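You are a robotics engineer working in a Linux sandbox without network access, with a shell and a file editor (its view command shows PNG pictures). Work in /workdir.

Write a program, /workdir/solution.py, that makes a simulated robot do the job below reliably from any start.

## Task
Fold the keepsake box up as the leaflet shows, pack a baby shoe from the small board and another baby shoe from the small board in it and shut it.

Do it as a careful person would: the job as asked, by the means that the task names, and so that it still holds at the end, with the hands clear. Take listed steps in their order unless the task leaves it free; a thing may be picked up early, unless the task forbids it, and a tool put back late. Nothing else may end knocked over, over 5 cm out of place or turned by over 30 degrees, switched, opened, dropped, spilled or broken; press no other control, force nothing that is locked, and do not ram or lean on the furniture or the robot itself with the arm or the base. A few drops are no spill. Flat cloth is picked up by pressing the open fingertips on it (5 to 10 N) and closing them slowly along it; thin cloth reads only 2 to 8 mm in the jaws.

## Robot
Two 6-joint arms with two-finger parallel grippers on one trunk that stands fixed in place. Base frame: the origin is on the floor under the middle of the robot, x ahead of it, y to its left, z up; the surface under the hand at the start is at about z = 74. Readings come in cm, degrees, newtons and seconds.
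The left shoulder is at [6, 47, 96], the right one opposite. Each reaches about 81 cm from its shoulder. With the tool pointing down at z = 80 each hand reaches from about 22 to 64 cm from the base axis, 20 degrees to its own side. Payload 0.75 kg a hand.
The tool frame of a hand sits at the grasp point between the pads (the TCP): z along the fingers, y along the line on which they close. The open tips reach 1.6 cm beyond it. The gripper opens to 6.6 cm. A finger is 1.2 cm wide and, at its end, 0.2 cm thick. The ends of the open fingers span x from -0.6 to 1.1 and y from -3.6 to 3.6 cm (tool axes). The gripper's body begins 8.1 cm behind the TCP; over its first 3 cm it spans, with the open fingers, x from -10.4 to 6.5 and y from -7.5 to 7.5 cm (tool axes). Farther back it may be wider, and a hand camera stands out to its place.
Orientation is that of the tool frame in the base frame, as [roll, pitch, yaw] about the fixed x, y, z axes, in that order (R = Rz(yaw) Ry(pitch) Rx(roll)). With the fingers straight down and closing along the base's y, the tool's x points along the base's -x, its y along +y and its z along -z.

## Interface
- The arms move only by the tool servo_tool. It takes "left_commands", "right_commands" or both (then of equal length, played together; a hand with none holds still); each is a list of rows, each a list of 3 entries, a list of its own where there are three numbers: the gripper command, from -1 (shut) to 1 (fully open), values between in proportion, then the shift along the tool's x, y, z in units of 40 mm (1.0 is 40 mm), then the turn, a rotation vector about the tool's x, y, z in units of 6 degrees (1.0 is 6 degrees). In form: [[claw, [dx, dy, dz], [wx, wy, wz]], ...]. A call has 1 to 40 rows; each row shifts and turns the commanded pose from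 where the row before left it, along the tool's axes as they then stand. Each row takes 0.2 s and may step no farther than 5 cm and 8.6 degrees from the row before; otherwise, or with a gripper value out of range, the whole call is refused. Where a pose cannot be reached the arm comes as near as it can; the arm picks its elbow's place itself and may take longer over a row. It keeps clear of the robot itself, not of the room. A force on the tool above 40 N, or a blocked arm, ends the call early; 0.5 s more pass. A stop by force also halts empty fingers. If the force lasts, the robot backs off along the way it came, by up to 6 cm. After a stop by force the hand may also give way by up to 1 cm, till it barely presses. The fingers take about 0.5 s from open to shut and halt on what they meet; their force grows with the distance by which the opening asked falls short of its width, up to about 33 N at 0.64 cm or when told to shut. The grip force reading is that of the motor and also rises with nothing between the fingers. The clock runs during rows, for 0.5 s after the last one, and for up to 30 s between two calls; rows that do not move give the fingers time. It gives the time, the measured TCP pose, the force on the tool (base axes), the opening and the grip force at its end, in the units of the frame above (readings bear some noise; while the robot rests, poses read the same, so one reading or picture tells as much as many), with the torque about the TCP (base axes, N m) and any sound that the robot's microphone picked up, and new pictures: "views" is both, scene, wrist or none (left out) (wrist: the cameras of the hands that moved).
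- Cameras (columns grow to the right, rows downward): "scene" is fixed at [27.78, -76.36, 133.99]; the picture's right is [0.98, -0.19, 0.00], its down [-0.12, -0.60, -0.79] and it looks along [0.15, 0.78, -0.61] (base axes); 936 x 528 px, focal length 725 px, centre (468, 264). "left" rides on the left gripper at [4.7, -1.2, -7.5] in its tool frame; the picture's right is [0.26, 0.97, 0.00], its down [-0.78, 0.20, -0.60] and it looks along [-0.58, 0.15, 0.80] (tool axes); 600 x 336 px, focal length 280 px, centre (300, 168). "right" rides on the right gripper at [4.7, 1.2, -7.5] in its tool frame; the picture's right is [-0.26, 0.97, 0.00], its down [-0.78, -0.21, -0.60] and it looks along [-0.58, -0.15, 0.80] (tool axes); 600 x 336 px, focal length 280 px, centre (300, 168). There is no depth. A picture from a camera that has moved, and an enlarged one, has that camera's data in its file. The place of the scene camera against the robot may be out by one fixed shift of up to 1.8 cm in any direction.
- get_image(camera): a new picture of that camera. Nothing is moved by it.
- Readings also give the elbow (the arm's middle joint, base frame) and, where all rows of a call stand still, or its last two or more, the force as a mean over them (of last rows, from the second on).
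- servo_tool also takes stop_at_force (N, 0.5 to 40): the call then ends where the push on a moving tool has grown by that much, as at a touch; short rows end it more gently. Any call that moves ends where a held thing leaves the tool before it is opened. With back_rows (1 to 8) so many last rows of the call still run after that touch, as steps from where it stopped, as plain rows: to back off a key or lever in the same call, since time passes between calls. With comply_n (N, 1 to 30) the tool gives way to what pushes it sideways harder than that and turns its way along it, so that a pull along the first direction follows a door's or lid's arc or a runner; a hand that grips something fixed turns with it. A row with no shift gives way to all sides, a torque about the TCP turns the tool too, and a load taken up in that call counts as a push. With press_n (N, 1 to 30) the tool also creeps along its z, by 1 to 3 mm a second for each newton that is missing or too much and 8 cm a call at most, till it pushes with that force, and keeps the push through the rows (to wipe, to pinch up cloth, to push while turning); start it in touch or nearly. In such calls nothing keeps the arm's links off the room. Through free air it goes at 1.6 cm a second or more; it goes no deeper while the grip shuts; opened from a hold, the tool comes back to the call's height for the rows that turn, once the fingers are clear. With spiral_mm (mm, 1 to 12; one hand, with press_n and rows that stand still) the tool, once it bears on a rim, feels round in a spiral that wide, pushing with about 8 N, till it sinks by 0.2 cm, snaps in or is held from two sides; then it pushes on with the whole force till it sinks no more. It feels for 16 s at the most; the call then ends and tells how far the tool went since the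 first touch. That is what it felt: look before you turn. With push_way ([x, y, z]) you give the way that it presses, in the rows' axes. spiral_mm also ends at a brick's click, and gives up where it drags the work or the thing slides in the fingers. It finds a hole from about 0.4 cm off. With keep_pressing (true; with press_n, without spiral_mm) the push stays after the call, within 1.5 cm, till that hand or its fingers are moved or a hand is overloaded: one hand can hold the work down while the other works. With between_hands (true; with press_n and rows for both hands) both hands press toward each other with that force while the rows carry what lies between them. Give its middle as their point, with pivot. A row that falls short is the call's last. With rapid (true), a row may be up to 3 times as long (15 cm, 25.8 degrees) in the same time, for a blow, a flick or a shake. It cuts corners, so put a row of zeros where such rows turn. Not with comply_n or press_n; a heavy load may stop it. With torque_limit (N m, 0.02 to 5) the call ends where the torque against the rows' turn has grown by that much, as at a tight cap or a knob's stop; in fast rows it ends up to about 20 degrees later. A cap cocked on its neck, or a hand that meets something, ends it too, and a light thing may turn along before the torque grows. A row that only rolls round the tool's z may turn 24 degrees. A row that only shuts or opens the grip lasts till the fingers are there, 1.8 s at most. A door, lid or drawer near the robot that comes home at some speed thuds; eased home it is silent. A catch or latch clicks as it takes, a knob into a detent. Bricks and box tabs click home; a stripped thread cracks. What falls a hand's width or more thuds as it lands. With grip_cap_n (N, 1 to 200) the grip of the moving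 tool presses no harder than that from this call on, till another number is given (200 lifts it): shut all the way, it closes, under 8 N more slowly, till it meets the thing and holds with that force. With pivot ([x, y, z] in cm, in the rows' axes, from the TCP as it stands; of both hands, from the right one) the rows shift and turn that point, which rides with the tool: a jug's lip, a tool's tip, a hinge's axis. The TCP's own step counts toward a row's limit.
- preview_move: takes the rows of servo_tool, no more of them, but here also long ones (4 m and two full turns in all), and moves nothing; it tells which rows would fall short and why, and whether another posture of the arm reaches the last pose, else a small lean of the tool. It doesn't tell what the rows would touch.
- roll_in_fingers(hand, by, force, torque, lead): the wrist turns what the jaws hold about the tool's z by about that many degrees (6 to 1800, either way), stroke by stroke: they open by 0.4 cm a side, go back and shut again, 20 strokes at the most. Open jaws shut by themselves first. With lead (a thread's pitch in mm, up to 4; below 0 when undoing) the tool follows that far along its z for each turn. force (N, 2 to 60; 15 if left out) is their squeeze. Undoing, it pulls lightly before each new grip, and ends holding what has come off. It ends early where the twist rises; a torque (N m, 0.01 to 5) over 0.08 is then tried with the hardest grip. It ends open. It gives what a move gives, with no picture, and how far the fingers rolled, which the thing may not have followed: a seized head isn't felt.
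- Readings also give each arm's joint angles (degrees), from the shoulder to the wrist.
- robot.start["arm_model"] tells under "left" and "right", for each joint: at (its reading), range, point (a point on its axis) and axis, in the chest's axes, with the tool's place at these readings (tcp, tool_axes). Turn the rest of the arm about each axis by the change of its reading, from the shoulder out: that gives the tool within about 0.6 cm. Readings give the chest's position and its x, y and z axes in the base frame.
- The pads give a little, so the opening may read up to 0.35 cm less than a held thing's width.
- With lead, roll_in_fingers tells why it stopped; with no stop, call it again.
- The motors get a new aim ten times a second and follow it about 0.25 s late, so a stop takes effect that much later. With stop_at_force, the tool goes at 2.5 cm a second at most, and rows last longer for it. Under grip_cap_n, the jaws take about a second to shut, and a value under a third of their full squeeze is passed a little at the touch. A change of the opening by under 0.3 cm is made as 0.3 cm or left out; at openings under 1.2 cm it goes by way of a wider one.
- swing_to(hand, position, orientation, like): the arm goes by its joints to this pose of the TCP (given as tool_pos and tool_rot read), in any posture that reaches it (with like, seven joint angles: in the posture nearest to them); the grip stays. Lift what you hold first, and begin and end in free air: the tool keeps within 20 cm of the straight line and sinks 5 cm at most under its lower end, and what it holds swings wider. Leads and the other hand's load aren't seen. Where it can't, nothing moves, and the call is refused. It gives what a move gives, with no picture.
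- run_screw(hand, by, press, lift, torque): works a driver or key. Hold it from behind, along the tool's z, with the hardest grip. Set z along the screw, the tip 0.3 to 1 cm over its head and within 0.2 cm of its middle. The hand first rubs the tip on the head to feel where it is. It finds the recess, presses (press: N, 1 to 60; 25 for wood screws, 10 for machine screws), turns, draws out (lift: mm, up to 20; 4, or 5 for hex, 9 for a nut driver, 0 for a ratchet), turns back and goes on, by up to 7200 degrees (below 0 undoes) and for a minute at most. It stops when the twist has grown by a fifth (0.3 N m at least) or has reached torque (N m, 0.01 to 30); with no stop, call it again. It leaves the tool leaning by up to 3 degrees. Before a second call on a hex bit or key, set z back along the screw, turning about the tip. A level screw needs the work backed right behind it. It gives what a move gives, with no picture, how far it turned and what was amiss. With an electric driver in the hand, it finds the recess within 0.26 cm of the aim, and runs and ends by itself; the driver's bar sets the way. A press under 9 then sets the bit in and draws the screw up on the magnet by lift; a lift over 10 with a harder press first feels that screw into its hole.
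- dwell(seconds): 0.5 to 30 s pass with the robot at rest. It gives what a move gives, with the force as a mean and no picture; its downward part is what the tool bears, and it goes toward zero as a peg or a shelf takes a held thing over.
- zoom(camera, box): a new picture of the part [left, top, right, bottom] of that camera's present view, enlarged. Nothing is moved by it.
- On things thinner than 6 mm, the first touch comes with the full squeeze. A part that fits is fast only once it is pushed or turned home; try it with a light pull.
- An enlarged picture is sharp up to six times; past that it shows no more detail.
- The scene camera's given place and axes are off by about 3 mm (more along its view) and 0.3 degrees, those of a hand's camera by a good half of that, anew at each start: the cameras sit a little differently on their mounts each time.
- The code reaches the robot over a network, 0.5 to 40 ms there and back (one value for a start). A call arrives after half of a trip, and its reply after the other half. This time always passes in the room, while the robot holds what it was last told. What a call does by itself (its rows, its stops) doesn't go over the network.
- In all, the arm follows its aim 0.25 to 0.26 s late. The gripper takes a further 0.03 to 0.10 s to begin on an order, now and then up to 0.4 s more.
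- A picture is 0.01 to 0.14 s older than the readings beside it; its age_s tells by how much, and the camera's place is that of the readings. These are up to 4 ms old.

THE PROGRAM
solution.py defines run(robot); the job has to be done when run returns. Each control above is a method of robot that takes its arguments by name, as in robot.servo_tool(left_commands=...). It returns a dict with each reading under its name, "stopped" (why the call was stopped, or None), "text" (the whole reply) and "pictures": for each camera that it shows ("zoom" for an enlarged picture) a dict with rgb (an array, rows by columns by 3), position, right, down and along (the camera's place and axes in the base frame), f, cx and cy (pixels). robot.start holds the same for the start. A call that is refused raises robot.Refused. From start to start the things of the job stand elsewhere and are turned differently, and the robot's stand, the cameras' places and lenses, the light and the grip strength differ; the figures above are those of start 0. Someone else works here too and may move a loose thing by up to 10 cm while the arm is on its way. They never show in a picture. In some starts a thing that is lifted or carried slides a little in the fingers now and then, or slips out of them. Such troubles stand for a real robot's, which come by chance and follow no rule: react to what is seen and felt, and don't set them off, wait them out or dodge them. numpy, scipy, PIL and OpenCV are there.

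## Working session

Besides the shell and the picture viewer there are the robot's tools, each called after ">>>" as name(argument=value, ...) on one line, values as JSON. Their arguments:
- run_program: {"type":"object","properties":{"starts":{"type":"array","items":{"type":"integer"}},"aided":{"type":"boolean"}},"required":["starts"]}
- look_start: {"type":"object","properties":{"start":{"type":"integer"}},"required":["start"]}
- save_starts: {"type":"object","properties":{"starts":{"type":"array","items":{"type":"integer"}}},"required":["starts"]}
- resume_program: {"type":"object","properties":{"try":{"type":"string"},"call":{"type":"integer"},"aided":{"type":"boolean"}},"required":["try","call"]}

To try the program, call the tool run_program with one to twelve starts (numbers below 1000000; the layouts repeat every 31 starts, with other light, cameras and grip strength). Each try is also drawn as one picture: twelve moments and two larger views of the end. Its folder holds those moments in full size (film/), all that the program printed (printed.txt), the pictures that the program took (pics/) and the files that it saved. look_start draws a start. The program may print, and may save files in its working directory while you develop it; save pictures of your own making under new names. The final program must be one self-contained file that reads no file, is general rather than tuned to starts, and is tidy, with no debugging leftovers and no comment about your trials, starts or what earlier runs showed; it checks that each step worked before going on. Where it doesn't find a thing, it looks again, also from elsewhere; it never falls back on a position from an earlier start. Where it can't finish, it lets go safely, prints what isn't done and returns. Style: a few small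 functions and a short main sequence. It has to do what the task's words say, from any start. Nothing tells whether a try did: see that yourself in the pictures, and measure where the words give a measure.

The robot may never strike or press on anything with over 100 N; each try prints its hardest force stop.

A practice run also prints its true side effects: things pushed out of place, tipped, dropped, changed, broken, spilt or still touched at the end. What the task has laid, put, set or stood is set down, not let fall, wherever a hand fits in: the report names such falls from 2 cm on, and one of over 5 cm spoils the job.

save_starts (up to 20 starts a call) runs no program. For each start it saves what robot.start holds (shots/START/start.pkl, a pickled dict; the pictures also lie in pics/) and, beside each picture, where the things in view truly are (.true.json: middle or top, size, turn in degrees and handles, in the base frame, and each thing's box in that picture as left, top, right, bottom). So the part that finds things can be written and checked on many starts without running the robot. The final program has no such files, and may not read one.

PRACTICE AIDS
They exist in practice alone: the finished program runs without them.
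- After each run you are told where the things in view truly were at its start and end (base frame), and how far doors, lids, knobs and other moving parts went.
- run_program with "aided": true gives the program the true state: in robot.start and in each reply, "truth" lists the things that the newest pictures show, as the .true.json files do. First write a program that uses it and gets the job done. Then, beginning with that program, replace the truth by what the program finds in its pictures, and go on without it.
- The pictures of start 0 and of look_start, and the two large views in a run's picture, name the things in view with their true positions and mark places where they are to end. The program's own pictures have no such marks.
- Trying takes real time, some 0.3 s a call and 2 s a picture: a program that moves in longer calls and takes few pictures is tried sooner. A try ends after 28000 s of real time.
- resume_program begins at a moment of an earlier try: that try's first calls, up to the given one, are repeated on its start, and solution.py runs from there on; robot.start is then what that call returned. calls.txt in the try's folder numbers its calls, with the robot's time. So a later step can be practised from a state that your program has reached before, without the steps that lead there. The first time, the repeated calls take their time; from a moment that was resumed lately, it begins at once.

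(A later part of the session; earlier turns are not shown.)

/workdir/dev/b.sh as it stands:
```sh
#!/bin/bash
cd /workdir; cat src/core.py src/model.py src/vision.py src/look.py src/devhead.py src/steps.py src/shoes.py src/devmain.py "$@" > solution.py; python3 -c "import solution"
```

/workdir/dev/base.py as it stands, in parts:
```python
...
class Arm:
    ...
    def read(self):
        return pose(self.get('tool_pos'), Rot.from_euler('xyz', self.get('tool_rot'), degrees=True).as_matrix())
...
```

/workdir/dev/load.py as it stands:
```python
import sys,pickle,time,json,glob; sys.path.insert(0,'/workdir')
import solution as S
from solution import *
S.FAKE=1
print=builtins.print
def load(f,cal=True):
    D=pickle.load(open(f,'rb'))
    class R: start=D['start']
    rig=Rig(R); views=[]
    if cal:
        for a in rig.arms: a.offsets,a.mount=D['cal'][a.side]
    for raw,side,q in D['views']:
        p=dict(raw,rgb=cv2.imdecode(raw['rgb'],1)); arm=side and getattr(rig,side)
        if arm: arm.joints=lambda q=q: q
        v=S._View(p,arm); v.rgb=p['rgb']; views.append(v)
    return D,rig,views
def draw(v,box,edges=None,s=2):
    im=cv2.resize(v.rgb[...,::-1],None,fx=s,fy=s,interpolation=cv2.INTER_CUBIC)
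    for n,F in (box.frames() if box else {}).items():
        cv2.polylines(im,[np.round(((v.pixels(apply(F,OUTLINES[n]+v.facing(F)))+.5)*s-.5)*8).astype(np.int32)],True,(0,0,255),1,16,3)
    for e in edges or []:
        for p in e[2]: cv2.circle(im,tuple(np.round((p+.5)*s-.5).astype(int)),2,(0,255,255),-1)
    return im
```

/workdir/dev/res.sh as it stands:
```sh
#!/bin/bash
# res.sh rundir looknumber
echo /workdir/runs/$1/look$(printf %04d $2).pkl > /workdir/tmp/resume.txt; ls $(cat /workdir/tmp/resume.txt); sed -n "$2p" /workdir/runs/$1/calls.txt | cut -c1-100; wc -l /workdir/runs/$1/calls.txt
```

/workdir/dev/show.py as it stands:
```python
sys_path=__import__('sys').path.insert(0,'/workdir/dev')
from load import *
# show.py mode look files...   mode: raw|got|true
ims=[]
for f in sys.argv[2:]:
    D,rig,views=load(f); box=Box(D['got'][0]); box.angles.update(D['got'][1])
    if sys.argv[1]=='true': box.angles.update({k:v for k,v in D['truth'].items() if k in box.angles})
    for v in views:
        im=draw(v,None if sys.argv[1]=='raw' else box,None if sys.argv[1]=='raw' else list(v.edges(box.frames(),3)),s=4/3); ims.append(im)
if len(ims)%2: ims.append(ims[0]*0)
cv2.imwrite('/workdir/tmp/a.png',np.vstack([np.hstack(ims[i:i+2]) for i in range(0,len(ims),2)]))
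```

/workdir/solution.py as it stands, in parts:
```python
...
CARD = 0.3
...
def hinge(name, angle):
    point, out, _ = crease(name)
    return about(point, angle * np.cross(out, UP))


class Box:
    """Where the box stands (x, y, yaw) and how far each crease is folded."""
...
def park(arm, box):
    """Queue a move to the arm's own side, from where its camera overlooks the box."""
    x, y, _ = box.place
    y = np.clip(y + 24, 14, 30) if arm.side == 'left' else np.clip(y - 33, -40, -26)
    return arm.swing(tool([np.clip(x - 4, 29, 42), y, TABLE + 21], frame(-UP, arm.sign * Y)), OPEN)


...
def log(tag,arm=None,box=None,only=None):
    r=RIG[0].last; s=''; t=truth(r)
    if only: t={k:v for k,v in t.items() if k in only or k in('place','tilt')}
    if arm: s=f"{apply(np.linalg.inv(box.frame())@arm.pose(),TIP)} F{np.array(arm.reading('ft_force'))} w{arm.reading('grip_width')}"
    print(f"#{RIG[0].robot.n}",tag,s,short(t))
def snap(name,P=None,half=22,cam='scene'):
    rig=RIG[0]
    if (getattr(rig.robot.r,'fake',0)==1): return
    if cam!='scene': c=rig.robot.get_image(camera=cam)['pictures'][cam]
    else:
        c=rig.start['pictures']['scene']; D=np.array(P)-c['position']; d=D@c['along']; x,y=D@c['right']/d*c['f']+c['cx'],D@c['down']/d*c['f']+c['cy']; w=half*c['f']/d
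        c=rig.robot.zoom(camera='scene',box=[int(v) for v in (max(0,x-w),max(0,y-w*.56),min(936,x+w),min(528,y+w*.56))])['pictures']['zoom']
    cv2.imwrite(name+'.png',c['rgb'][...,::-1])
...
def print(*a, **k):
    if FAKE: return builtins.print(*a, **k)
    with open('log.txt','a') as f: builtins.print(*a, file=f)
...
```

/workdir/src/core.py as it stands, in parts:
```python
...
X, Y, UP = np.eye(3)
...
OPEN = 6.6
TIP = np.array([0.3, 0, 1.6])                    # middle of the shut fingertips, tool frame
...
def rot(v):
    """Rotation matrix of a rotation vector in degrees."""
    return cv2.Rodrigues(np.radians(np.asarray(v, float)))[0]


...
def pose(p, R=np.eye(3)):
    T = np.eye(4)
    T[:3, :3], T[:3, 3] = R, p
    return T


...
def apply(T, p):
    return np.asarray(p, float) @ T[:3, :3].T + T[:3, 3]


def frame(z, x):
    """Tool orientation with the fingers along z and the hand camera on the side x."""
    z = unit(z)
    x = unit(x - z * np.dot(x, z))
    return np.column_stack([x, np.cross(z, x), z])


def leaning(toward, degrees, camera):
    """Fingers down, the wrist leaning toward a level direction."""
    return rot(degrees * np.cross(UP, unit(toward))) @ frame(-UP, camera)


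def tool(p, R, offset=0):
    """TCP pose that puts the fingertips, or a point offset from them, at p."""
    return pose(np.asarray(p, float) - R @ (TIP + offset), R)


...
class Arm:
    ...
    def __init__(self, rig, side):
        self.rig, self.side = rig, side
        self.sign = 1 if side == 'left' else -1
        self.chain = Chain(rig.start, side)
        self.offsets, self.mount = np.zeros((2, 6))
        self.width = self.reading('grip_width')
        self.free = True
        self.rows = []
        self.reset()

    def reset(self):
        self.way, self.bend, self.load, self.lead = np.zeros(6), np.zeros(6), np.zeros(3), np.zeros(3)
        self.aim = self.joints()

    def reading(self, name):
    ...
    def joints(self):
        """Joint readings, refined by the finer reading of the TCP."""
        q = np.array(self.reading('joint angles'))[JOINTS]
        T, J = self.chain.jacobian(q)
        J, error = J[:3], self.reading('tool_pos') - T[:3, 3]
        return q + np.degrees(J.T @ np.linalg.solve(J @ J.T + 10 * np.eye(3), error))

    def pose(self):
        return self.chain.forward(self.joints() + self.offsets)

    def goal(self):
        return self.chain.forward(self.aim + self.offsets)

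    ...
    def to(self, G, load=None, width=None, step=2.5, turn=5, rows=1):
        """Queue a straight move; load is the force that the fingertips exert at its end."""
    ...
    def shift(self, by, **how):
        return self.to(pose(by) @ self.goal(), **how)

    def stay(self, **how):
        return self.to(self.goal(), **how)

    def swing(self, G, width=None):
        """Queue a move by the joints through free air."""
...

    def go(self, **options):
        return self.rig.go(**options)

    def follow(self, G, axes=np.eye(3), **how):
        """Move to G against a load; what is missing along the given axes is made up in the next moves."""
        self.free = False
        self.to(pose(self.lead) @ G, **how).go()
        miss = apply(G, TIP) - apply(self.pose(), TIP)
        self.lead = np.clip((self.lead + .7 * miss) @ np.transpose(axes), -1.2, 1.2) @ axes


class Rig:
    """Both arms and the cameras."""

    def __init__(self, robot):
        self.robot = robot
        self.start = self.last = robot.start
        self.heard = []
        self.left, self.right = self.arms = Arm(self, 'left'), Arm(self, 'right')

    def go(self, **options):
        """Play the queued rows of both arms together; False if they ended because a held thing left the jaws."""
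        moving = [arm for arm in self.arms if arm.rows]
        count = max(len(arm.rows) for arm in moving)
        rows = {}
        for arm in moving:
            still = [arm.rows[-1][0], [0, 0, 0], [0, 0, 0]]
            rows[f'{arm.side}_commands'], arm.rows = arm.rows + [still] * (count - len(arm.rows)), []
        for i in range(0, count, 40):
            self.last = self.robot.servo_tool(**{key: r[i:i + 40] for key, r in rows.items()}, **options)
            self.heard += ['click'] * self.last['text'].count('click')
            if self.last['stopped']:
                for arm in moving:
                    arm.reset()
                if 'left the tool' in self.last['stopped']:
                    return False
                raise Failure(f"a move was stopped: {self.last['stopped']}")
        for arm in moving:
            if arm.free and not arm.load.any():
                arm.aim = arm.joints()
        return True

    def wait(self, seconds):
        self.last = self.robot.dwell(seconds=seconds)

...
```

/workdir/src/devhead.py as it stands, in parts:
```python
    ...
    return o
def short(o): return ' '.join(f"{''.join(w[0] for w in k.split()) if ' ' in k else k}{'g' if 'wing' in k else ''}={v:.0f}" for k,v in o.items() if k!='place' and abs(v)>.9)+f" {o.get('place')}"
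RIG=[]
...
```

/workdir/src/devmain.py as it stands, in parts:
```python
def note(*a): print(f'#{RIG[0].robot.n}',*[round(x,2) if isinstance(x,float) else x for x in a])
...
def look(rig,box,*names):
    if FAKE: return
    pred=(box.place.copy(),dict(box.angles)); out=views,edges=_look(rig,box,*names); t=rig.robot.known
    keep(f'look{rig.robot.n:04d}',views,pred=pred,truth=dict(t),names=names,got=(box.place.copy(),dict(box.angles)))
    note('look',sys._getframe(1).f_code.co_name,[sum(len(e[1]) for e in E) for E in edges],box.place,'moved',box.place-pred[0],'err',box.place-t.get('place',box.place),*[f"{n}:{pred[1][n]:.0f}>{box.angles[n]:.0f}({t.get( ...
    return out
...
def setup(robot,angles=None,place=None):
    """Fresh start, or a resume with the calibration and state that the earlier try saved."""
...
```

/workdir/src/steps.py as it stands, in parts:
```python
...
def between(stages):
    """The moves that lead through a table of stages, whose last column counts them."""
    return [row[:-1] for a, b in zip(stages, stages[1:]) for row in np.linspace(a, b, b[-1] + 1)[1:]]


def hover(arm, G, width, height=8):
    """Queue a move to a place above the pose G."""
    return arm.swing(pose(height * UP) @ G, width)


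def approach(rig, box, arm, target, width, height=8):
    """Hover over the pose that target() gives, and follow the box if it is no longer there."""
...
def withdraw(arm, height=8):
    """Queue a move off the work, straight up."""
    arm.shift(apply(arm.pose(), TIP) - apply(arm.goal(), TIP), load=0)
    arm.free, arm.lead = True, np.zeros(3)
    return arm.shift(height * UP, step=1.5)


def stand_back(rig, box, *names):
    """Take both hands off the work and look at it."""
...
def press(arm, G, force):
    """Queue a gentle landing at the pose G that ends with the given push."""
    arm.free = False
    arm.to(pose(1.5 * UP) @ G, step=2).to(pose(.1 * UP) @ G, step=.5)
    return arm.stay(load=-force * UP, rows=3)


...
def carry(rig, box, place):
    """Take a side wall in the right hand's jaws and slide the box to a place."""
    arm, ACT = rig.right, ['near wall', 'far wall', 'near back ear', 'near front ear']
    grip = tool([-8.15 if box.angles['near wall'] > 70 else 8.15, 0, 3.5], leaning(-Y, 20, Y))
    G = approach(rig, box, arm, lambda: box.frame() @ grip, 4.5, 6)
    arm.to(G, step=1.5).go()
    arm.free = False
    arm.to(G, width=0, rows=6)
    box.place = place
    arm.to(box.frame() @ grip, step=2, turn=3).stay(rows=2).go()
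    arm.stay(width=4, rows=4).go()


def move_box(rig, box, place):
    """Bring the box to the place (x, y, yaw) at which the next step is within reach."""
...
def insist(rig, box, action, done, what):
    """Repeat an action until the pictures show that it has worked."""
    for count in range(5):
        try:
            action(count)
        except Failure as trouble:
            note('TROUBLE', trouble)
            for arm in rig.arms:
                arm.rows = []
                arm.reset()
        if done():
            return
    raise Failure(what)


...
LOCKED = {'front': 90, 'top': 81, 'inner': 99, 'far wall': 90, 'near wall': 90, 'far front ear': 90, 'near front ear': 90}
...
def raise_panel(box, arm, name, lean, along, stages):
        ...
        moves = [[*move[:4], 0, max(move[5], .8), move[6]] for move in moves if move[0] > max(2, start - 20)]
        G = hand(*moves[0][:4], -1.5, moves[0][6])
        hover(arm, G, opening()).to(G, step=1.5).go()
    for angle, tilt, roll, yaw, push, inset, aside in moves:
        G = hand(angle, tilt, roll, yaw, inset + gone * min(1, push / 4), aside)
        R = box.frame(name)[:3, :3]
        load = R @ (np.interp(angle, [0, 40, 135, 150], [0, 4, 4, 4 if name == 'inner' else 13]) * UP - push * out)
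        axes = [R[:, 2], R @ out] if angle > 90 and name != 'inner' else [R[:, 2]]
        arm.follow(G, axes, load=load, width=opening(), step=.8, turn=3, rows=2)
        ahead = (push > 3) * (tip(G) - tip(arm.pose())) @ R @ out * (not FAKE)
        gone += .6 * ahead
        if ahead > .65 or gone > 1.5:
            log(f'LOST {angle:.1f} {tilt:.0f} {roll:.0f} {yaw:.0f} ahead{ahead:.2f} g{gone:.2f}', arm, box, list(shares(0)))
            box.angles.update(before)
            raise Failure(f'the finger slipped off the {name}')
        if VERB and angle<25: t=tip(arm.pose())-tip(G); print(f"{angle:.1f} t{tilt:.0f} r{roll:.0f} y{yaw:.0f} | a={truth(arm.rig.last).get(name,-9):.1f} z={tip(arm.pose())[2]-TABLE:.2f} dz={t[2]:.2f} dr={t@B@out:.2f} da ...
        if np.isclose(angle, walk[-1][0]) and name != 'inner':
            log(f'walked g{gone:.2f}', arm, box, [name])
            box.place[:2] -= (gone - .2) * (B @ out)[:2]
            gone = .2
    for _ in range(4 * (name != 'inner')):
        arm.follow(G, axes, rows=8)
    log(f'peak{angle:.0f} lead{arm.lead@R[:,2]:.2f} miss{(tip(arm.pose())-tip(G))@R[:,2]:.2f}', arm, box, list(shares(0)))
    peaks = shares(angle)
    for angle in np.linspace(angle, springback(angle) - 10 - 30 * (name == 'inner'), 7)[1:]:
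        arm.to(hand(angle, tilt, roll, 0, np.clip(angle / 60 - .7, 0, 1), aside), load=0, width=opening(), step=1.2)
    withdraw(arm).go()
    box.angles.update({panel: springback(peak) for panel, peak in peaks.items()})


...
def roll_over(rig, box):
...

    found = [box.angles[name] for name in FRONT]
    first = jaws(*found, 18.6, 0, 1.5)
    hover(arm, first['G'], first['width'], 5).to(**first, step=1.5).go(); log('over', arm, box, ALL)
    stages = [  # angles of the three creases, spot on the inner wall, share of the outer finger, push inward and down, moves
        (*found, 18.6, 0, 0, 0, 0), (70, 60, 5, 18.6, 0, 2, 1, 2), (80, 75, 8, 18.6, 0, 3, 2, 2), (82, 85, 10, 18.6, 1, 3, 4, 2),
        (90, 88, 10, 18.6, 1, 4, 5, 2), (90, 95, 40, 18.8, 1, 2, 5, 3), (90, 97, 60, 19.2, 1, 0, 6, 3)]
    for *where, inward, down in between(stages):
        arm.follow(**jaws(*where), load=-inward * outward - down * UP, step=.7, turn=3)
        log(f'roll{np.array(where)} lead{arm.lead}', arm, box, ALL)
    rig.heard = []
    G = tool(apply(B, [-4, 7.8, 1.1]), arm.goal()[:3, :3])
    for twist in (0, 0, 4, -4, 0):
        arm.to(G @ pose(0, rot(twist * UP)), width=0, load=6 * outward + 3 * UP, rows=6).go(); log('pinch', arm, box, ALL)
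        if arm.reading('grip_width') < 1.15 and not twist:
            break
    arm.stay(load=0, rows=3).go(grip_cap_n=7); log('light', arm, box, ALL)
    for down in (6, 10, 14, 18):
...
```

View /workdir/tmp/a.png

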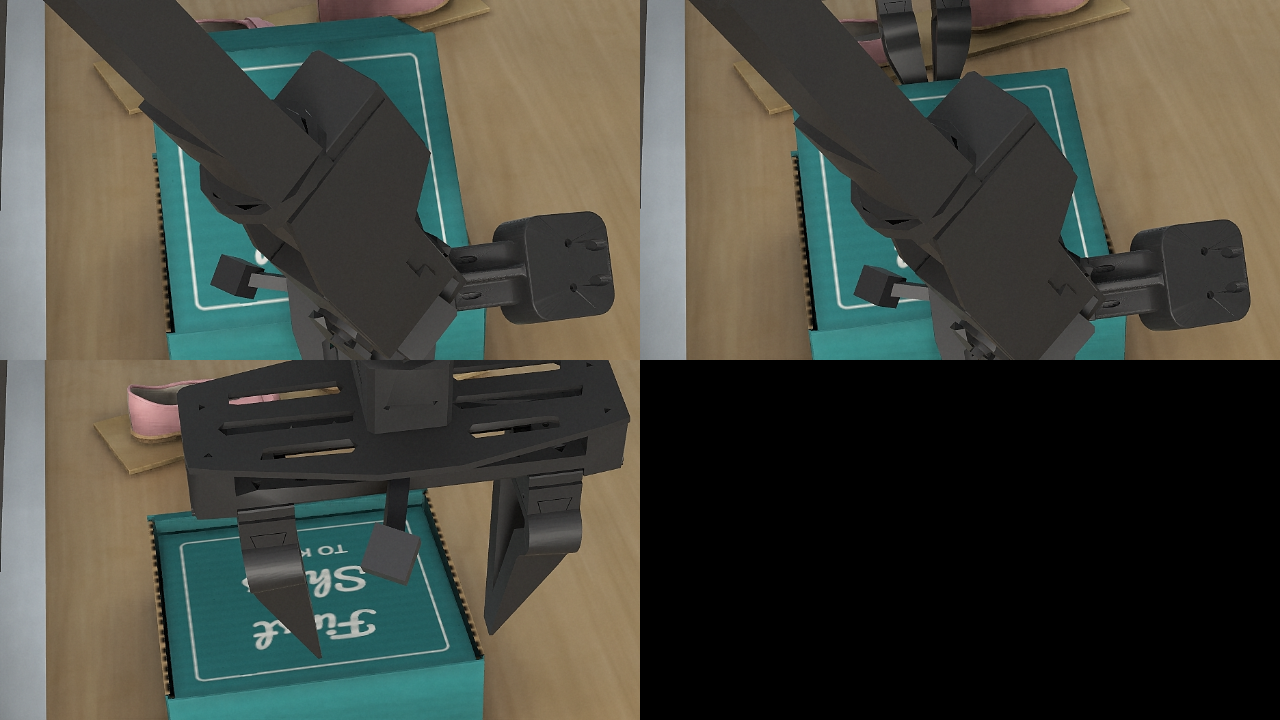

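```bash
cd /workdir; python3 - <<'E'
import re
p='src/core.py'; s=open(p).read()
s=s.replace('''        self.way, self.bend, self.load, self.lead = np.zeros(6), np.zeros(6), np.zeros(3), np.zeros(3)
        self.aim = self.joints()
''','''        self.way, self.bend, self.load, self.lead = np.zeros(6), np.zeros(6), np.zeros(3), np.zeros(3)
        self.aim, self.wanted, self.rows = self.joints(), None, []
''')
s=s.replace('''        self.rows = []
        self.reset()
''','''        self.reset()
''')
old=s[s.index("    def go(self, **options):\n        return self.rig.go"):s.index("class Rig:")]
new='''    def follow(self, G, axes=np.eye(3), **how):
        """Queue a move to G against a load; what is missing along the given axes is made up in the next moves."""
        self.free, self.wanted = False, (G, axes)
        return self.to(pose(self.lead) @ G, **how)

    def settle(self):
        """Take note of where the last move has ended."""
        if self.wanted:
            (G, axes), self.wanted = self.wanted, None
            miss = apply(G, TIP) - apply(self.pose(), TIP)
            self.lead = np.clip((self.lead + .7 * miss) @ np.transpose(axes), -1.2, 1.2) @ axes
        elif self.free and not self.load.any():
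            self.aim = self.joints()

    def go(self, **options):
        return self.rig.go(**options)


'''
s=s.replace(old,new)
s=s.replace('''            if arm.free and not arm.load.any():
                arm.aim = arm.joints()
        return True''','''            arm.settle()
        return True''')
open(p,'w').write(s)
p='src/steps.py'; s=open(p).read()
s=s.replace("step=.8, turn=3, rows=2)\n","step=.8, turn=3, rows=2).go()\n")
s=s.replace("arm.follow(G, axes, rows=8)\n","arm.follow(G, axes, rows=8).go()\n")
s=s.replace("step=.7, turn=3)\n","step=.7, turn=3).go()\n")
s=s.replace("                arm.rows = []\n","")
open(p,'w').write(s)
E
grep -n "follow(" src/*.py
cat > src/lid.py <<'E'


# ---------------------------------------------------------------- the lid

LID = ['back', 'lid', 'flap', 'far wing', 'near wing', 'far wall', 'near wall', 'far back ear', 'near back ear', 'tilt']
HEEL = np.array([0, -8.55, 4.3])        # where one finger backs the back wall while the other holds the lid down


def swung(box, angle):
    """Share a whole turn of the lid between its two creases."""
    back = min(max(.55 * angle, angle - 14), 88)
    box.angles.update(back=back, lid=angle - back)


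def at_front(box, p, offset=0):
    """Pose of the left hand at a point in front of the lid."""
    outward = box.frame()[:3, 1]
    return tool(p, leaning(outward, 35, -outward), offset)


def behind_lid(box, p, lean, width):
    """Pose of the right hand behind the lid, with its foremost fingertip at the point p of the box."""
    return dict(G=box.frame() @ tool(p, leaning(-Y, lean, -X), width / 2 * Y), width=width)


def astride(box, lid):
    """Pose of the open right hand that holds the back wall upright and the lid at an angle."""
    box.angles.update(back=88, lid=lid)
    F = np.linalg.inv(box.frame()) @ box.frame('lid')
    lean = -np.degrees(np.arcsin((apply(F, -20 * Y) - HEEL) @ F[:3, 2] / -OPEN)) + 92 - lid
    return behind_lid(box, HEEL + OPEN * rot(lean * X) @ Y, lean, OPEN)


def lift_lid(rig, box):
    """Lift the lid by its flap, so that it stays clear of the table."""
    arm, grip = rig.right, tool([0, -31, CARD / 2], frame(Y, -X)); ACT = ['flap', 'top', 'inner', 'front']
    G = box.frame('flap') @ grip
    arm.swing(G @ pose(-6 * UP), 4).to(G, step=1.5).go()
    arm.free = False
    arm.to(G, width=0, rows=6).go(); log('clamp', arm, box, LID)
    for angles in (np.linspace(0, 75, 14)[1:], np.linspace(70, 35, 6)):
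        for angle in angles:
            swung(box, angle)
            arm.to(box.frame('flap') @ grip)
        arm.stay(rows=5).go(); log('lift', arm, box, LID)
    arm.stay(width=5, rows=3).go()
    arm.free = True
    park(arm.shift(-6 * arm.goal()[:3, 2]), box).go()
    box.angles.update(back=24, lid=0)
    look(rig, box, 'back')


def push_lid_over(rig, box):
    """Push the lid up and over with the right hand, which ends astride its hinge."""
    left, right = rig.arms
    outward = box.frame()[:3, 1]; ACT = ['flap', 'lid', 'back', 'top', 'inner', 'front']

    def on_lid(angle, clear=0):
        swung(box, angle)
        spot = [0, np.interp(angle, [30, 65, 120], [-27.5, -27, -19.9]), -.2 - clear]
        p = apply(np.linalg.inv(box.frame()) @ box.frame('lid'), spot)
        return behind_lid(box, p, np.interp(angle, [30, 80, 120], [40, 30, 50]), np.interp(angle, [70, 115], [0, OPEN]))

    start = box.angles['back'] + box.angles['lid']
    start = min(start, 12 + start / 2)
    G = on_lid(start, 1)['G']
    hover(right, pose(-4 * outward) @ G, 0, 9).shift(-9 * UP).to(G).go(); log('behind', right, box, LID)
    right.free = False
    for angle in np.linspace(start, 120, 20)[1:]:
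        right.to(**on_lid(angle), step=1.5)
    right.to(**astride(box, 44), step=.7).go(); log('push', right, box, LID)
    park(withdraw(left, 2).shift(7 * outward + 4 * UP), box).go(); log('left off', right, box, LID)
    for _ in range(2):
        right.follow(**astride(box, 58), load=-2 * UP, step=.7, rows=3).go(); log('astride', right, box, LID)
    look(rig, box, 'flap')


def tuck_flap(rig, box):
    """Bend the flap in with the left hand while the right one lowers the lid, then press the lid home."""
    left, right = rig.arms
    B = box.frame(); ACT = ['flap', 'lid', 'back', 'top', 'inner', 'front']

    def on_flap(lid, flap, at, clear=0):
        box.angles.update(back=88, lid=lid, flap=flap)
        return at_front(box, apply(box.frame('flap'), [0, -28.97 - at, -clear]), X / 2)

    first = box.angles['flap']
    right.follow(**astride(box, 58), rows=3)
    left.swing(on_flap(58, first, 3, 5), 0).to(on_flap(58, first, 3, 1), step=1.5).go(); log('front', left, box, LID); snap('s0', apply(B, [0, 3, 6]), 18)
    stages = [  # angles of the lid and the flap, distance of the finger from their crease, push, moves
        (58, first, 3, 0, 0), (60, 80, 3, 2, 2), (66, 102, 3, 3, 3), (74, 106, 3, 3, 3), (80, 102, 1.8, 3, 2)]
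    for lid, flap, at, push in between(stages):
        right.follow(**astride(box, lid), rows=3)
        left.follow(on_flap(lid, flap, at), load=push * box.frame('flap')[:3, 2], step=.7, rows=3).go()
        log(f'tuck{lid:.0f},{flap:.0f} lead{left.lead}', left, box, LID); log(f'{right.lead}', right, box, ['x'])
    snap('s1', apply(B, [0, 3, 6]), 18)
    left.shift(3 * B[:3, 1] + UP, load=0, step=1).go(); log('left off', right, box, LID)
    right.follow(**astride(box, 86), rows=3).go(); log('lower', right, box, LID)
    left.lead, G = np.zeros(3), at_front(box, apply(B, [0, 5.5, 5.95]))
    left.shift(3 * UP).to(pose(4 * UP) @ G)
    for _ in range(3):
        left.follow(G, [UP], load=-3 * UP, step=.5, rows=4).go(); log('press', left, box, LID)
    withdraw(right).go(); log('press', left, box, LID)
    rig.wait(5)
    box.angles.update(back=88, lid=92, flap=88)


def shut_lid(rig, box):
    def action(count):
        if box.angles['back'] < 15:
            move_box(rig, box, [35, -5, 0])
        press(rig.left, approach(rig, box, rig.left, lambda: at_front(box, apply(box.frame(), [0, 7.3, 5.9])), 0), 8).go()
        look(rig, box); log('hold', rig.left, box, LID)
        if box.angles['back'] < 15:
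            lift_lid(rig, box)
        push_lid_over(rig, box)
        tuck_flap(rig, box)

    def done():
        stand_back(rig, box, 'back', 'lid', 'flap'); log('shut', None, box, LID); snap('end', apply(box.frame(), [0, 3, 6]), 18)
        return box.angles['back'] + box.angles['lid'] > 173

    insist(rig, box, action, done, 'the lid is not shut')
E
sed -i 's#src/shoes.py src/devmain.py#src/shoes.py src/lid.py src/devmain.py#' dev/b.sh
cat > src/m4.py <<'E'
def run(robot):
    rig,box=setup(robot,dict(LOCKED,**{'far back ear':88,'near back ear':88,'far wing':97,'near wing':97,'flap':53}),[32,6.5,8]); box.angles.update(LOCKED); box.locked.update(LOCKED)
    if FAKE: stand_back(rig,box)
    shut_lid(rig,box); note('STAGE shut'); rig.wait(30); stand_back(rig,box,'lid')
E
dev/b.sh src/m4.py; python3 - <<'E'
import solution as S, numpy as np
b=S.Box([0,0,0])
for lid in (44,58,66,74,80,86):
    d=S.astride(b,lid); G=d['G']; A=S.apply(G,S.TIP+3.3*S.Y); B=S.apply(G,S.TIP-3.3*S.Y)
    print(lid,A,B,S.apply(np.linalg.inv(b.frame('lid')),A),np.degrees(np.arccos(-G[2,2])))
E
python3 dev/fake.py 0
```

```text
src/core.py:208:    def follow(self, G, axes=np.eye(3), **how):
src/steps.py:196:        arm.follow(G, axes, load=load, width=opening(), step=.8, turn=3, rows=2).go()
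src/steps.py:209:        arm.follow(G, axes, rows=8).go()
src/steps.py:302:        arm.follow(**jaws(*where), load=-inward * outward - down * UP, step=.7, turn=3).go()
44 [ 0.  -3.5 82.6] [ 0.  -8.6 78.3] [  0.  -19.1   1.8] 40.13256995363594
58 [ 0.  -2.5 81. ] [ 0.  -8.6 78.3] [  0.  -19.2   2.3] 23.88993402731375
66 [ 0.  -2.2 80. ] [ 0.  -8.6 78.3] [  0.  -19.4   2.6] 14.83234389773718
74 [ 0. -2. 79.] [ 0.  -8.6 78.3] [  0.  -19.5   2.8] 5.965886799749384
80 [ 0.  -2.  78.2] [ 0.  -8.6 78.3] [  0.  -19.6   2.9] 0.5472388040593912
86 [ 0.  -2.  77.5] [ 0.  -8.6 78.3] [  0.  -19.7   3. ] 6.936070828999717
calls 38 time 150.19999999999993 #38 STAGE shut!! 3 carry:760<move_box:773<shut_lid:1272 right finger-1 near stand x=18.4 z=81.4
!! 4 carry:764<move_box:773<shut_lid:1272 right finger-1 near stand x=18.8 z=82.4; right finger1 0.0 from front; right finger1 0.1 from top; right finger1 0.0 from inner
!! 8 shut_lid:1272 left finger1 0.0 from top; left finger1 0.1 from inner; left finger-1 0.2 from front
!! 36 tuck_flap:1252<shut_lid:1272 hands 1.6 L.cam R.rail row0/7
```

```bash
cd /workdir; python3 - <<'E'
p='src/lid.py'; s=open(p).read()
s=s.replace("lean = -np.degrees(np.arcsin((apply(F, -20 * Y) - HEEL) @ F[:3, 2] / -OPEN)) + 92 - lid","lean = 92 - lid + np.degrees(np.arcsin((HEEL - apply(F, -20 * Y)) @ F[:3, 2] / OPEN))")
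open(p,'w').write(s)
p='src/steps.py'; s=open(p).read()
s=s.replace("lambda: box.frame() @ grip, 4.5, 6)","lambda: box.frame() @ grip, 3.5, 6)").replace("turn=3).stay(rows=2).go()\n    arm.stay(width=4, rows=4).go()","turn=3).stay(rows=2).go()\n    arm.stay(width=3.5, rows=4).go()")
open(p,'w').write(s)
E
dev/b.sh src/m4.py; python3 - <<'E'
import solution as S, numpy as np
b=S.Box([0,0,0])
for lid in (44,58,66,74,80,86):
    d=S.astride(b,lid); G=d['G']; A=S.apply(G,S.TIP+3.3*S.Y); B=S.apply(G,S.TIP-3.3*S.Y)
    print(lid,A,B,S.apply(np.linalg.inv(b.frame('lid')),A),np.degrees(np.arccos(-G[2,2])))
E
python3 dev/fake.py 0; dev/res.sh 060_start13 695
```

```text
44 [ 0.  -4.8 83.8] [ 0.  -8.6 78.3] [  0.  -19.1   0. ] 55.86743004636407
58 [ 0.  -3.8 82.9] [ 0.  -8.6 78.3] [  0.  -19.2   0. ] 44.11006597268625
66 [ 0.  -3.3 82.3] [ 0.  -8.6 78.3] [  0.  -19.4   0. ] 37.167656102262825
74 [ 0.  -2.8 81.6] [ 0.  -8.6 78.3] [  0.  -19.5   0. ] 30.03411320025063
80 [ 0.  -2.5 81. ] [ 0.  -8.6 78.3] [  0.  -19.6   0. ] 24.547238804059088
86 [ 0.  -2.3 80.4] [ 0.  -8.6 78.3] [  0.  -19.7   0. ] 18.936070828999714
calls 38 time 149.79999999999993 #38 STAGE shut
/workdir/runs/060_start13/look0695.pkl
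695 1172.3 s get_image
695 /workdir/runs/060_start13/calls.txt!! 3 carry:760<move_box:773<shut_lid:1272 right finger-1 near stand x=18.9 z=82.8
!! 4 carry:764<move_box:773<shut_lid:1272 right finger1 0.1 from front; right finger1 0.2 from top; right finger1 0.1 from inner
!! 8 shut_lid:1272 left finger1 0.0 from top; left finger1 0.1 from inner; left finger-1 0.2 from front
```

>>> resume_program(try="060_start13", call=695, aided=true)

```text
start 13: the program crashed; ended at 1263 s after 34 calls; force stops 0; side effects: keepsake lid is still touched; keepsake flap is still touched; picture: runs/061_start13/film.png
truly, at the start (base frame, cm): keepsake box middle [42.4, -11.6, 74.1], turned 144.0 degrees; baby shoe middle [32.0, 22.4, 76.2], turned -82.0 degrees; keepsake box inside top [42.3, -11.7, 74.3], turned 144.0 degrees; baby shoe middle [45.8, 24.8, 76.2], turned -77.0 degrees; keepsake box right side middle [33.5, -5.2, 74.1], turned to -0.0 degrees (shut 90.0, open 0.0); small board middle [38.9, 23.7, 74.2], turned -80.0 degrees; keepsake box right back ear middle [27.2, -13.9, 74.1], turned to 0.0 degrees (shut 90.0, open 0.0); keepsake box right front ear middle [39.9, 3.5, 74.1], turned to -0.0 degrees (shut 90.0, open 0.0); keepsake box back wall middle [36.0, -20.4, 74.1], turned to -0.0 degrees (shut 90.0, open 0.0); keepsake box right lid wing middle [21.7, -23.3, 74.1], turned to 0.0 degrees (shut 90.0, open 0.0); keepsake box front wall middle [48.8, -2.7, 74.1], turned to -0.0 degrees (shut 90.0, open 0.0); keepsake box wall top middle [50.6, -0.3, 74.1], turned to -0.0 degrees (shut 90.0, open 0.0); keepsake box lid middle [29.8, -28.8, 74.1], turned to 0.0 degrees (shut 90.0, open 0.0); keepsake box inner wall middle [52.4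, 2.2, 74.1], turned to -0.0 degrees (shut 90.0, open 0.0); keepsake box left side middle [51.2, -18.0, 74.1], turned to -0.0 degrees (shut 90.0, open 0.0); keepsake box left back ear middle [44.9, -26.7, 74.1], turned to 0.0 degrees (shut 90.0, open 0.0)
truly, at the end (base frame, cm): keepsake box middle [34.7, -2.9, 74.1], turned 179.0 degrees; baby shoe middle [34.9, -6.6, 76.1], turned -90.0 degrees; keepsake box inside top [34.7, -3.0, 74.3], turned 179.0 degrees; baby shoe middle [35.2, -0.8, 76.1], turned -87.0 degrees; keepsake box lid flap middle [34.8, 2.0, 88.9], turned to 79.1 degrees (shut 90.0, open 0.0); keepsake box back wall middle [34.6, -11.0, 76.9], turned to 90.4 degrees (shut 90.0, open 0.0); keepsake box lid middle [34.7, -5.4, 84.9], turned to 45.9 degrees (shut 90.0, open 0.0); keepsake box left back ear middle [39.9, -10.7, 76.9], turned to 90.0 degrees (shut 90.0, open 0.0); keepsake box right back ear middle [29.4, -10.6, 76.9], turned to 90.1 degrees (shut 90.0, open 0.0); keepsake box wall top middle [34.8, 5.0, 79.7], turned to 84.9 degrees (shut 90.0, open 0.0); keepsake box left lid wing middle [42.0, -3.8, 83.7], turned to 99.8 degrees (shut 90.0, open 0.0); keepsake box right lid wing middle [27.1, -3.7, 83.6], turned to 92.5 degrees (shut 90.0, open 0.0); keepsake box inner wall middle [34.8, 4.6, 77.0], turned to 94.3 degrees (shut 90.0, open 0.0); keepsake box front wall middle [34.8, 5.3, 76.9], turned to 89.5 degrees (shut 90.0, open 0.0); keepsake box left side middle [42.9, -2.9, 76.9], turned to 89.9 degrees (shut 90.0, open 0.0); keepsake box right side middle [26.5, -2.8, 76.9], turned to 89.2 degrees (shut 90.0, open 0.0)
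truly, parts that move: keepsake box right side turns from 90 (shut) to 0 (open) degrees: -0 at the start, -0 to 89.4 on the way, 89.2 at the end; keepsake box right back ear turns from 90 (shut) to 0 (open) degrees: 0 at the start, 0 to 90.1 on the way, 90.1 at the end; keepsake box right front ear turns from 90 (shut) to 0 (open) degrees: -0 at the start, -0 to 89.6 on the way, 89.6 at the end; keepsake box back wall turns from 90 (shut) to 0 (open) degrees: -0 at the start, -0 to 90.4 on the way, 90.4 at the end; keepsake box right lid wing turns from 90 (shut) to 0 (open) degrees: 0 at the start, 0 to 92.6 on the way, 92.5 at the end; keepsake box front wall turns from 90 (shut) to 0 (open) degrees: -0 at the start, -0 to 89.6 on the way, 89.5 at the end; keepsake box wall top turns from 90 (shut) to 0 (open) degrees: -0 at the start, -0 to 84.9 on the way, 84.9 at the end; keepsake box lid turns from 90 (shut) to 0 (open) degrees: 0 at the start, -0.1 to 49.2 on the way, 45.9 at the end
Traceback (most recent call last):
  File "solution.py", line 1312, in run
    shut_lid(rig,box); note('STAGE shut'); rig.wait(30); stand_back(rig,box,'lid')
    ~~~~~~~~^^^^^^^^^
  File "solution.py", line 1272, in shut_lid
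    insist(rig, box, action, done, 'the lid is not shut')
    ~~~~~~^^^^^^^^^^^^^^^^^^^^^^^^^^^^^^^^^^^^^^^^^^^^^^^
  File "solution.py", line 782, in insist
    action(count)
    ~~~~~~^^^^^^^
  File "solution.py", line 1266, in action
    tuck_flap(rig, box)
    ~~~~~~~~~^^^^^^^^^^
  File "solution.py", line 1238, in tuck_flap
    left.swing(on_flap(58, first, 3, 5), 0).to(on_flap(58, first, 3, 1), step=1.5).go(); log('front', left, box, LID); snap('s0', apply(B, [0, 3, 6]), 18)
                                                                                                                       ~~~~^^^^^^^^^^^^^^^^^^^^^^^^^^^^^^^
  File "solution.py", line 652, in snap
    c=rig.start['pictures']['scene']; D=np.array(P)-c['position']; d=D@c['along']; x,y=D@c['right']/d*c['f']+c['cx'],D@c['down']/d*c['f']+c['cy']; w=half*c['f']/d
      ~~~~~~~~~~~~~~~~~~~~~^^^^^^^^^
KeyError: 'scene'
```

```bash
cd /workdir; cut -c1-220 runs/061_start13/log.txt; python3 dev/show.py got $(ls runs/061_start13/look*.pkl | tail -2)
```

```text
#699 look approach [188, 35] [31.8  6.4  8.9] moved [-0.1 -0.2  0.1] err [ 0.  -0.2  0.9] !far wing:109(100) !far back ear:92(85)
#706 look stand_back [190, 259] [35.1 -4.8  0.8] moved [0.1 0.2 0.8] err [ 0.2 -0.   0.8] !far back ear:92(85) !near wing:108(93)
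#710 look approach [42, 274] [35.  -4.7  0.6] moved [-0.   0.1 -0.1] err [0.1 0.1 0.6] !far back ear:92(85) !near wing:109(93)
#713 look action [281] [35.2 -4.5  0.7] moved [0.1 0.2 0.1] err [0.2 0.3 0.7] !far back ear:92(85) !near wing:110(93)
#713 hold [-0.   6.8  6.1] F[ 0.4 -3.2 11.9] w0.0 fw=90 nw=89 nbe=90 fbe=85 flap=54 nwg=93 [35.0, -4.8, 0.0]
#715 clamp [  0.1 -30.    2. ] F[ 2.5  0.3 -0.5] w0.18 flap=54 fwg=100 fw=90 nw=89 nwg=93 nbe=90 fbe=85 [34.9, -4.7, 0.0]
#716 lift [  0.2 -13.9  21. ] F[-2.4 -5.2  2.1] w0.18 flap=58 lid=15 fwg=100 fw=90 nw=89 nwg=93 nbe=90 fbe=88 [35.0, -4.6, 0.0]
#717 lift [ -0.1 -25.9  13. ] F[ 2.   1.6 -0.2] w0.18 flap=58 lid=2 fwg=100 fw=90 nw=89 nwg=93 nbe=90 fbe=88 [34.9, -4.7, 0.0]
#721 look lift_lid [235] [35.2 -4.3  0.1] moved [-0.   0.2 -0.6] err [0.3 0.3 0.1] back:24>20(19) !near wing:111(93)
#722 behind [  0.4 -26.8   4.8] F[-0.9 -1.3  0.8] w0.0 flap=54 fwg=100 nwg=92 fw=90 nw=89 nbe=90 fbe=88 [34.9, -4.6, 0.0]
#723 push [-0.1 -6.8  6.8] F[-0.6 -0.5  4.2] w6.59 back=90 lid=40 fbe=90 nbe=90 fwg=100 flap=53 nwg=92 fw=90 [34.9, -4.6, 0.0]
#724 left off [-0.1 -6.8  6.7] F[-0.9 -0.7  3.7] w6.58 back=90 lid=40 fbe=90 nbe=90 fwg=100 nwg=92 fw=90 nw=89 flap=53 [34.9, -4.5, 0.0]
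#725 astride [-0.  -6.4  6.3] F[0.  0.1 1.2] w6.58 back=90 fbe=90 lid=49 nbe=90 fwg=100 nwg=92 fw=90 nw=89 flap=53 [34.9, -3.9, 0.0]
#726 astride [-0.  -6.3  6.3] F[-1.4 -2.1  0. ] w6.57 back=90 fbe=90 lid=49 nbe=90 fwg=100 nwg=92 fw=90 nw=89 flap=53 [34.9, -3.8, 0.0]
#728 look push_lid_over [158] [35.  -3.8 -1.2] moved [-0.2  0.5 -1.4] err [ 0.1 -0.1 -1.2] flap:54>56(53) !near wing:108(92)
#729 front [ 0.2  8.1 13.8] F[-1.7  3.6  1.9] w0.0 flap=79 back=90 lid=46 fbe=90 nbe=90 fwg=100 nwg=92 fw=90 nw=89 [34.7, -2.9, -1.0]
```

View /workdir/tmp/a.png

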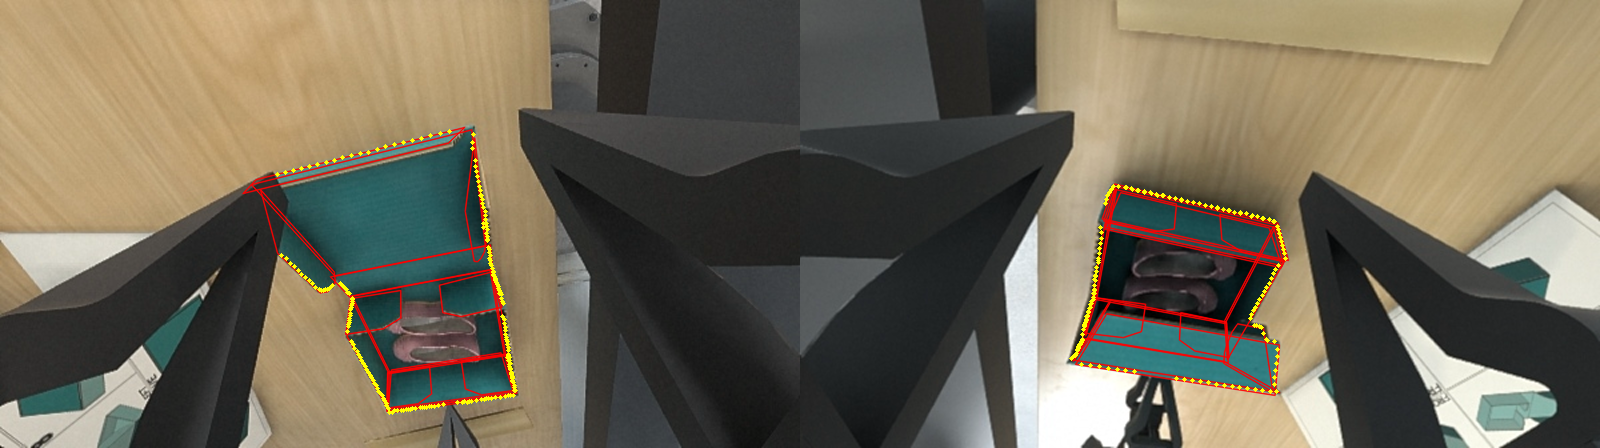

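```bash
cd /workdir; python3 - <<'E'
p='src/devhead.py'; s=open(p).read()
s=s.replace("c=rig.start['pictures']['scene']; D=","c=rig.start['pictures'].get('scene') or dict(position=np.array([27.78,-76.36,133.99]),right=np.array([.98,-.19,0]),down=np.array([-.12,-.6,-.79]),along=np.array([.15,.78,-.61]),f=725,cx=468,cy=264); D=")
open(p,'w').write(s)
E
cat > src/lid.py <<'E'


# ---------------------------------------------------------------- the lid

LID = ['back', 'lid', 'flap', 'far wing', 'near wing', 'far wall', 'near wall', 'far back ear', 'near back ear', 'tilt']


def swung(box, angle):
    """Share a whole turn of the lid between its two creases."""
    back = min(max(.55 * angle, angle - 14), 90)
    box.angles.update(back=back, lid=angle - back)


def at_front(box, p, lean, offset=0):
    """Pose of the left hand that reaches the point p from the front of the box."""
    outward = box.frame()[:3, 1]
    return tool(p, leaning(outward, lean, -outward), offset)


def lower_lid(box, arm, angle):
    """Queue the move straight down by which the finger on the lid takes it to an angle."""
    before, after = 4.7 / np.tan(np.radians([box.angles['lid'], angle]))
    box.angles['lid'] = angle
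    return arm.shift((after - before) * UP, load=-2 * UP, step=.5, rows=3)


def lift_lid(rig, box):
    """Lift the lid by its flap, so that it stays clear of the table."""
    arm, grip = rig.right, tool([0, -31, CARD / 2], frame(Y, -X)); ACT = ['flap', 'top', 'inner', 'front']
    G = box.frame('flap') @ grip
    arm.swing(G @ pose(-6 * UP), 4).to(G, step=1.5).go()
    arm.free = False
    arm.to(G, width=0, rows=6).go(); log('clamp', arm, box, LID)
    for angles in (np.linspace(0, 75, 14)[1:], np.linspace(70, 35, 6)):
        for angle in angles:
            swung(box, angle)
            arm.to(box.frame('flap') @ grip)
        arm.stay(rows=5).go(); log('lift', arm, box, LID)
    arm.stay(width=5, rows=3).go()
    arm.free = True
    park(arm.shift(-6 * arm.goal()[:3, 2]), box).go()
    box.angles.update(back=22, lid=0)
    look(rig, box, 'back')


def push_lid_over(rig, box):
    """Push the lid up and over with the right hand, which ends with one finger on it and one behind the back wall."""
    left, right = rig.arms
    B = box.frame(); ACT = ['lid', 'back', 'top', 'inner', 'front']

    def on_lid(angle, clear=0):
        swung(box, angle)
        p = apply(box.frame('lid'), [0, np.interp(angle, [30, 65, 132], [-27.5, -27, -20.7]), -.1 - clear])
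        R = B[:3, :3] @ leaning(-Y, np.interp(angle, [30, 80, 132], [40, 30, 37]), -X)
        width = np.interp(angle, [70, 115], [0, OPEN])
        return dict(G=tool(p, R, width / 2 * Y), width=width)

    start = box.angles['back'] + box.angles['lid']
    start = min(start, 12 + start / 2)
    G = on_lid(start, 1)['G']
    hover(right, pose(-4 * B[:3, 1]) @ G, 0, 9).shift(-9 * UP).to(G).go(); log('behind', right, box, LID)
    right.free = False
    for angle in np.linspace(start, 132, 24)[1:]:
        right.to(**on_lid(angle), step=1.5)
    right.stay(load=-2 * UP, rows=2).go(); log('push', right, box, LID)
    park(withdraw(left, 1.5).shift(7 * B[:3, 1] + 3 * UP), box).go(); log('left off', right, box, LID)
    lower_lid(box, right, 60).go(); log('lowered', right, box, LID)
    look(rig, box, 'lid', 'flap')


def tuck_flap(rig, box):
    """Bend the flap in with the left hand while the right one lowers the lid, then press the lid home."""
    left, right = rig.arms
    B = box.frame(); ACT = ['flap', 'lid', 'back', 'top', 'inner', 'front']

    def on_flap(flap, at, clear=0):
        box.angles.update(back=90, flap=flap)
        return at_front(box, apply(box.frame('flap'), [0, -28.97 - at, -clear]), 35, X / 2)

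    first = box.angles['flap']
    lower_lid(box, right, 60)
    left.swing(on_flap(first, 2.7, 5), 0).to(on_flap(first, 2.7, 1.5), step=1.5).go(); log('front', left, box, LID); snap('s0', apply(B, [0, 3, 6]), 18)
    stages = [  # angles of the lid and the flap, distance of the finger from their crease, push, moves
        (60, first, 2.7, 0, 0), (61, 80, 2.7, 2, 2), (66, 100, 2.8, 3, 3), (74, 105, 2.8, 3, 3), (80, 101, 1.7, 3, 2)]
    for lid, flap, at, push in between(stages):
        lower_lid(box, right, lid)
        left.follow(on_flap(flap, at), load=push * box.frame('flap')[:3, 2], step=.7, rows=3).go()
        log(f'tuck{lid:.0f},{flap:.0f} lead{left.lead}', left, box, LID); log('', right, box, ['x'])
    snap('s1', apply(B, [0, 3, 6]), 18)
    left.shift(3 * B[:3, 1] + UP, load=0, step=1).go(); log('left off', right, box, LID)
    lower_lid(box, right, 87).go(); log('lower', right, box, LID)
    left.lead, G = np.zeros(3), at_front(box, apply(B, [0, 5.5, 5.95]), 35)
    left.shift(3 * UP).to(pose(4 * UP) @ G)
    for _ in range(3):
        left.follow(G, [UP], load=-3 * UP, step=.5, rows=4).go(); log('press', left, box, LID)
    withdraw(right).go(); log('press', left, box, LID)
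    rig.wait(5)
    box.angles.update(back=88, lid=92, flap=88)


def shut_lid(rig, box):
    def action(count):
        if box.angles['back'] < 12:
            move_box(rig, box, [35, -5, 0])
        press(rig.left, approach(rig, box, rig.left, lambda: at_front(box, apply(box.frame(), [0, 7.4, 6]), 45), 0), 8).go()
        look(rig, box); log('hold', rig.left, box, LID)
        if box.angles['back'] < 12:
            lift_lid(rig, box)
        push_lid_over(rig, box)
        tuck_flap(rig, box)

    def done():
        stand_back(rig, box, 'back', 'lid', 'flap'); log('shut', None, box, LID); snap('end', apply(box.frame(), [0, 3, 6]), 18)
        return box.angles['back'] + box.angles['lid'] > 173

    insist(rig, box, action, done, 'the lid is not shut')
E
cat > src/m4.py <<'E'
def run(robot):
    rig,box=setup(robot,dict(LOCKED,**{'far back ear':88,'near back ear':88,'far wing':97,'near wing':97,'flap':53}),[32,6.5,8]); box.angles.update(LOCKED); box.locked.update(LOCKED)
    box.angles.update({'far wing':96,'near wing':96}); box.locked.update(['far wing','near wing'])
    if FAKE: stand_back(rig,box)
    shut_lid(rig,box); note('STAGE shut'); rig.wait(30); stand_back(rig,box,'lid')
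E
sed -i "s/if k!='place' and abs(v)>.9/if k!='place' and abs(v)>.9/" src/devhead.py
dev/b.sh src/m4.py; python3 dev/fake.py 0
```

```text
calls 37 time 150.09999999999997 #37 STAGE shut!! 3 carry:760<move_box:773<shut_lid:1265 right finger-1 near stand x=18.9 z=82.8
!! 4 carry:764<move_box:773<shut_lid:1265 right finger1 0.1 from front; right finger1 0.2 from top; right finger1 0.1 from inner
!! 8 shut_lid:1265 left finger1 0.0 from top; left finger1 0.1 from inner; left finger1 0.2 from front
!! 15 push_lid_over:1210<shut_lid:1265 right finger1 0.0 from flap
```

>>> resume_program(try="060_start13", call=695, aided=true)

```text
start 13: the program ran to its end; ended at 1332 s after 62 calls; force stops 0; side effects: none; picture: runs/062_start13/film.png
truly, at the start (base frame, cm): keepsake box middle [42.4, -11.6, 74.1], turned 144.0 degrees; baby shoe middle [32.0, 22.4, 76.2], turned -82.0 degrees; keepsake box inside top [42.3, -11.7, 74.3], turned 144.0 degrees; baby shoe middle [45.8, 24.8, 76.2], turned -77.0 degrees; keepsake box right side middle [33.5, -5.2, 74.1], turned to -0.0 degrees (shut 90.0, open 0.0); small board middle [38.9, 23.7, 74.2], turned -80.0 degrees; keepsake box right back ear middle [27.2, -13.9, 74.1], turned to 0.0 degrees (shut 90.0, open 0.0); keepsake box right front ear middle [39.9, 3.5, 74.1], turned to -0.0 degrees (shut 90.0, open 0.0); keepsake box back wall middle [36.0, -20.4, 74.1], turned to -0.0 degrees (shut 90.0, open 0.0); keepsake box right lid wing middle [21.7, -23.3, 74.1], turned to 0.0 degrees (shut 90.0, open 0.0); keepsake box front wall middle [48.8, -2.7, 74.1], turned to -0.0 degrees (shut 90.0, open 0.0); keepsake box wall top middle [50.6, -0.3, 74.1], turned to -0.0 degrees (shut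 90.0, open 0.0); keepsake box lid middle [29.8, -28.8, 74.1], turned to 0.0 degrees (shut 90.0, open 0.0); keepsake box inner wall middle [52.4, 2.2, 74.1], turned to -0.0 degrees (shut 90.0, open 0.0); keepsake box left side middle [51.2, -18.0, 74.1], turned to -0.0 degrees (shut 90.0, open 0.0); keepsake box left back ear middle [44.9, -26.7, 74.1], turned to 0.0 degrees (shut 90.0, open 0.0)
truly, at the end (base frame, cm): keepsake box middle [34.8, -5.9, 74.1], turned 179.0 degrees; keepsake box wall top middle [34.9, 2.0, 79.7], turned to 83.3 degrees (shut 90.0, open 0.0); small board middle [38.9, 23.6, 74.2], turned -80.0 degrees; keepsake box front wall middle [34.9, 2.3, 76.9], turned to 89.6 degrees (shut 90.0, open 0.0); keepsake box inner wall middle [34.9, 1.7, 77.0], turned to 97.1 degrees (shut 90.0, open 0.0); keepsake box lid middle [34.8, -6.6, 79.4], turned to 94.2 degrees (shut 90.0, open 0.0); keepsake box right side middle [26.6, -5.7, 76.9], turned to 89.6 degrees (shut 90.0, open 0.0); keepsake box right lid wing middle [27.2, -6.2, 77.2], turned to 91.8 degrees (shut 90.0, open 0.0); keepsake box back wall middle [34.7, -14.1, 76.9], turned to 87.8 degrees (shut 90.0, open 0.0); keepsake box left side middle [43.0, -6.0, 76.9], turned to 89.8 degrees (shut 90.0, open 0.0); red network plug middle [41.3, -64.6, 75.8], turned 0.0 degrees
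truly, parts that move: keepsake box right side turns from 90 (shut) to 0 (open) degrees: -0 at the start, -0 to 89.6 on the way, 89.6 at the end; keepsake box right back ear turns from 90 (shut) to 0 (open) degrees: 0 at the start, 0 to 90 on the way, 89.6 at the end; keepsake box right front ear turns from 90 (shut) to 0 (open) degrees: -0 at the start, -0 to 89.7 on the way, 89.6 at the end; keepsake box back wall turns from 90 (shut) to 0 (open) degrees: -0 at the start, -0 to 90.4 on the way, 87.8 at the end; keepsake box right lid wing turns from 90 (shut) to 0 (open) degrees: 0 at the start, 0 to 92.6 on the way, 91.8 at the end; keepsake box front wall turns from 90 (shut) to 0 (open) degrees: -0 at the start, -0 to 90.1 on the way, 89.6 at the end; keepsake box wall top turns from 90 (shut) to 0 (open) degrees: -0 at the start, -0 to 83.3 on the way, 83.3 at the end; keepsake box lid turns from 90 (shut) to 0 (open) degrees: 0 at the start, 0 to 94.2 on the way, 94.2 at the end
```

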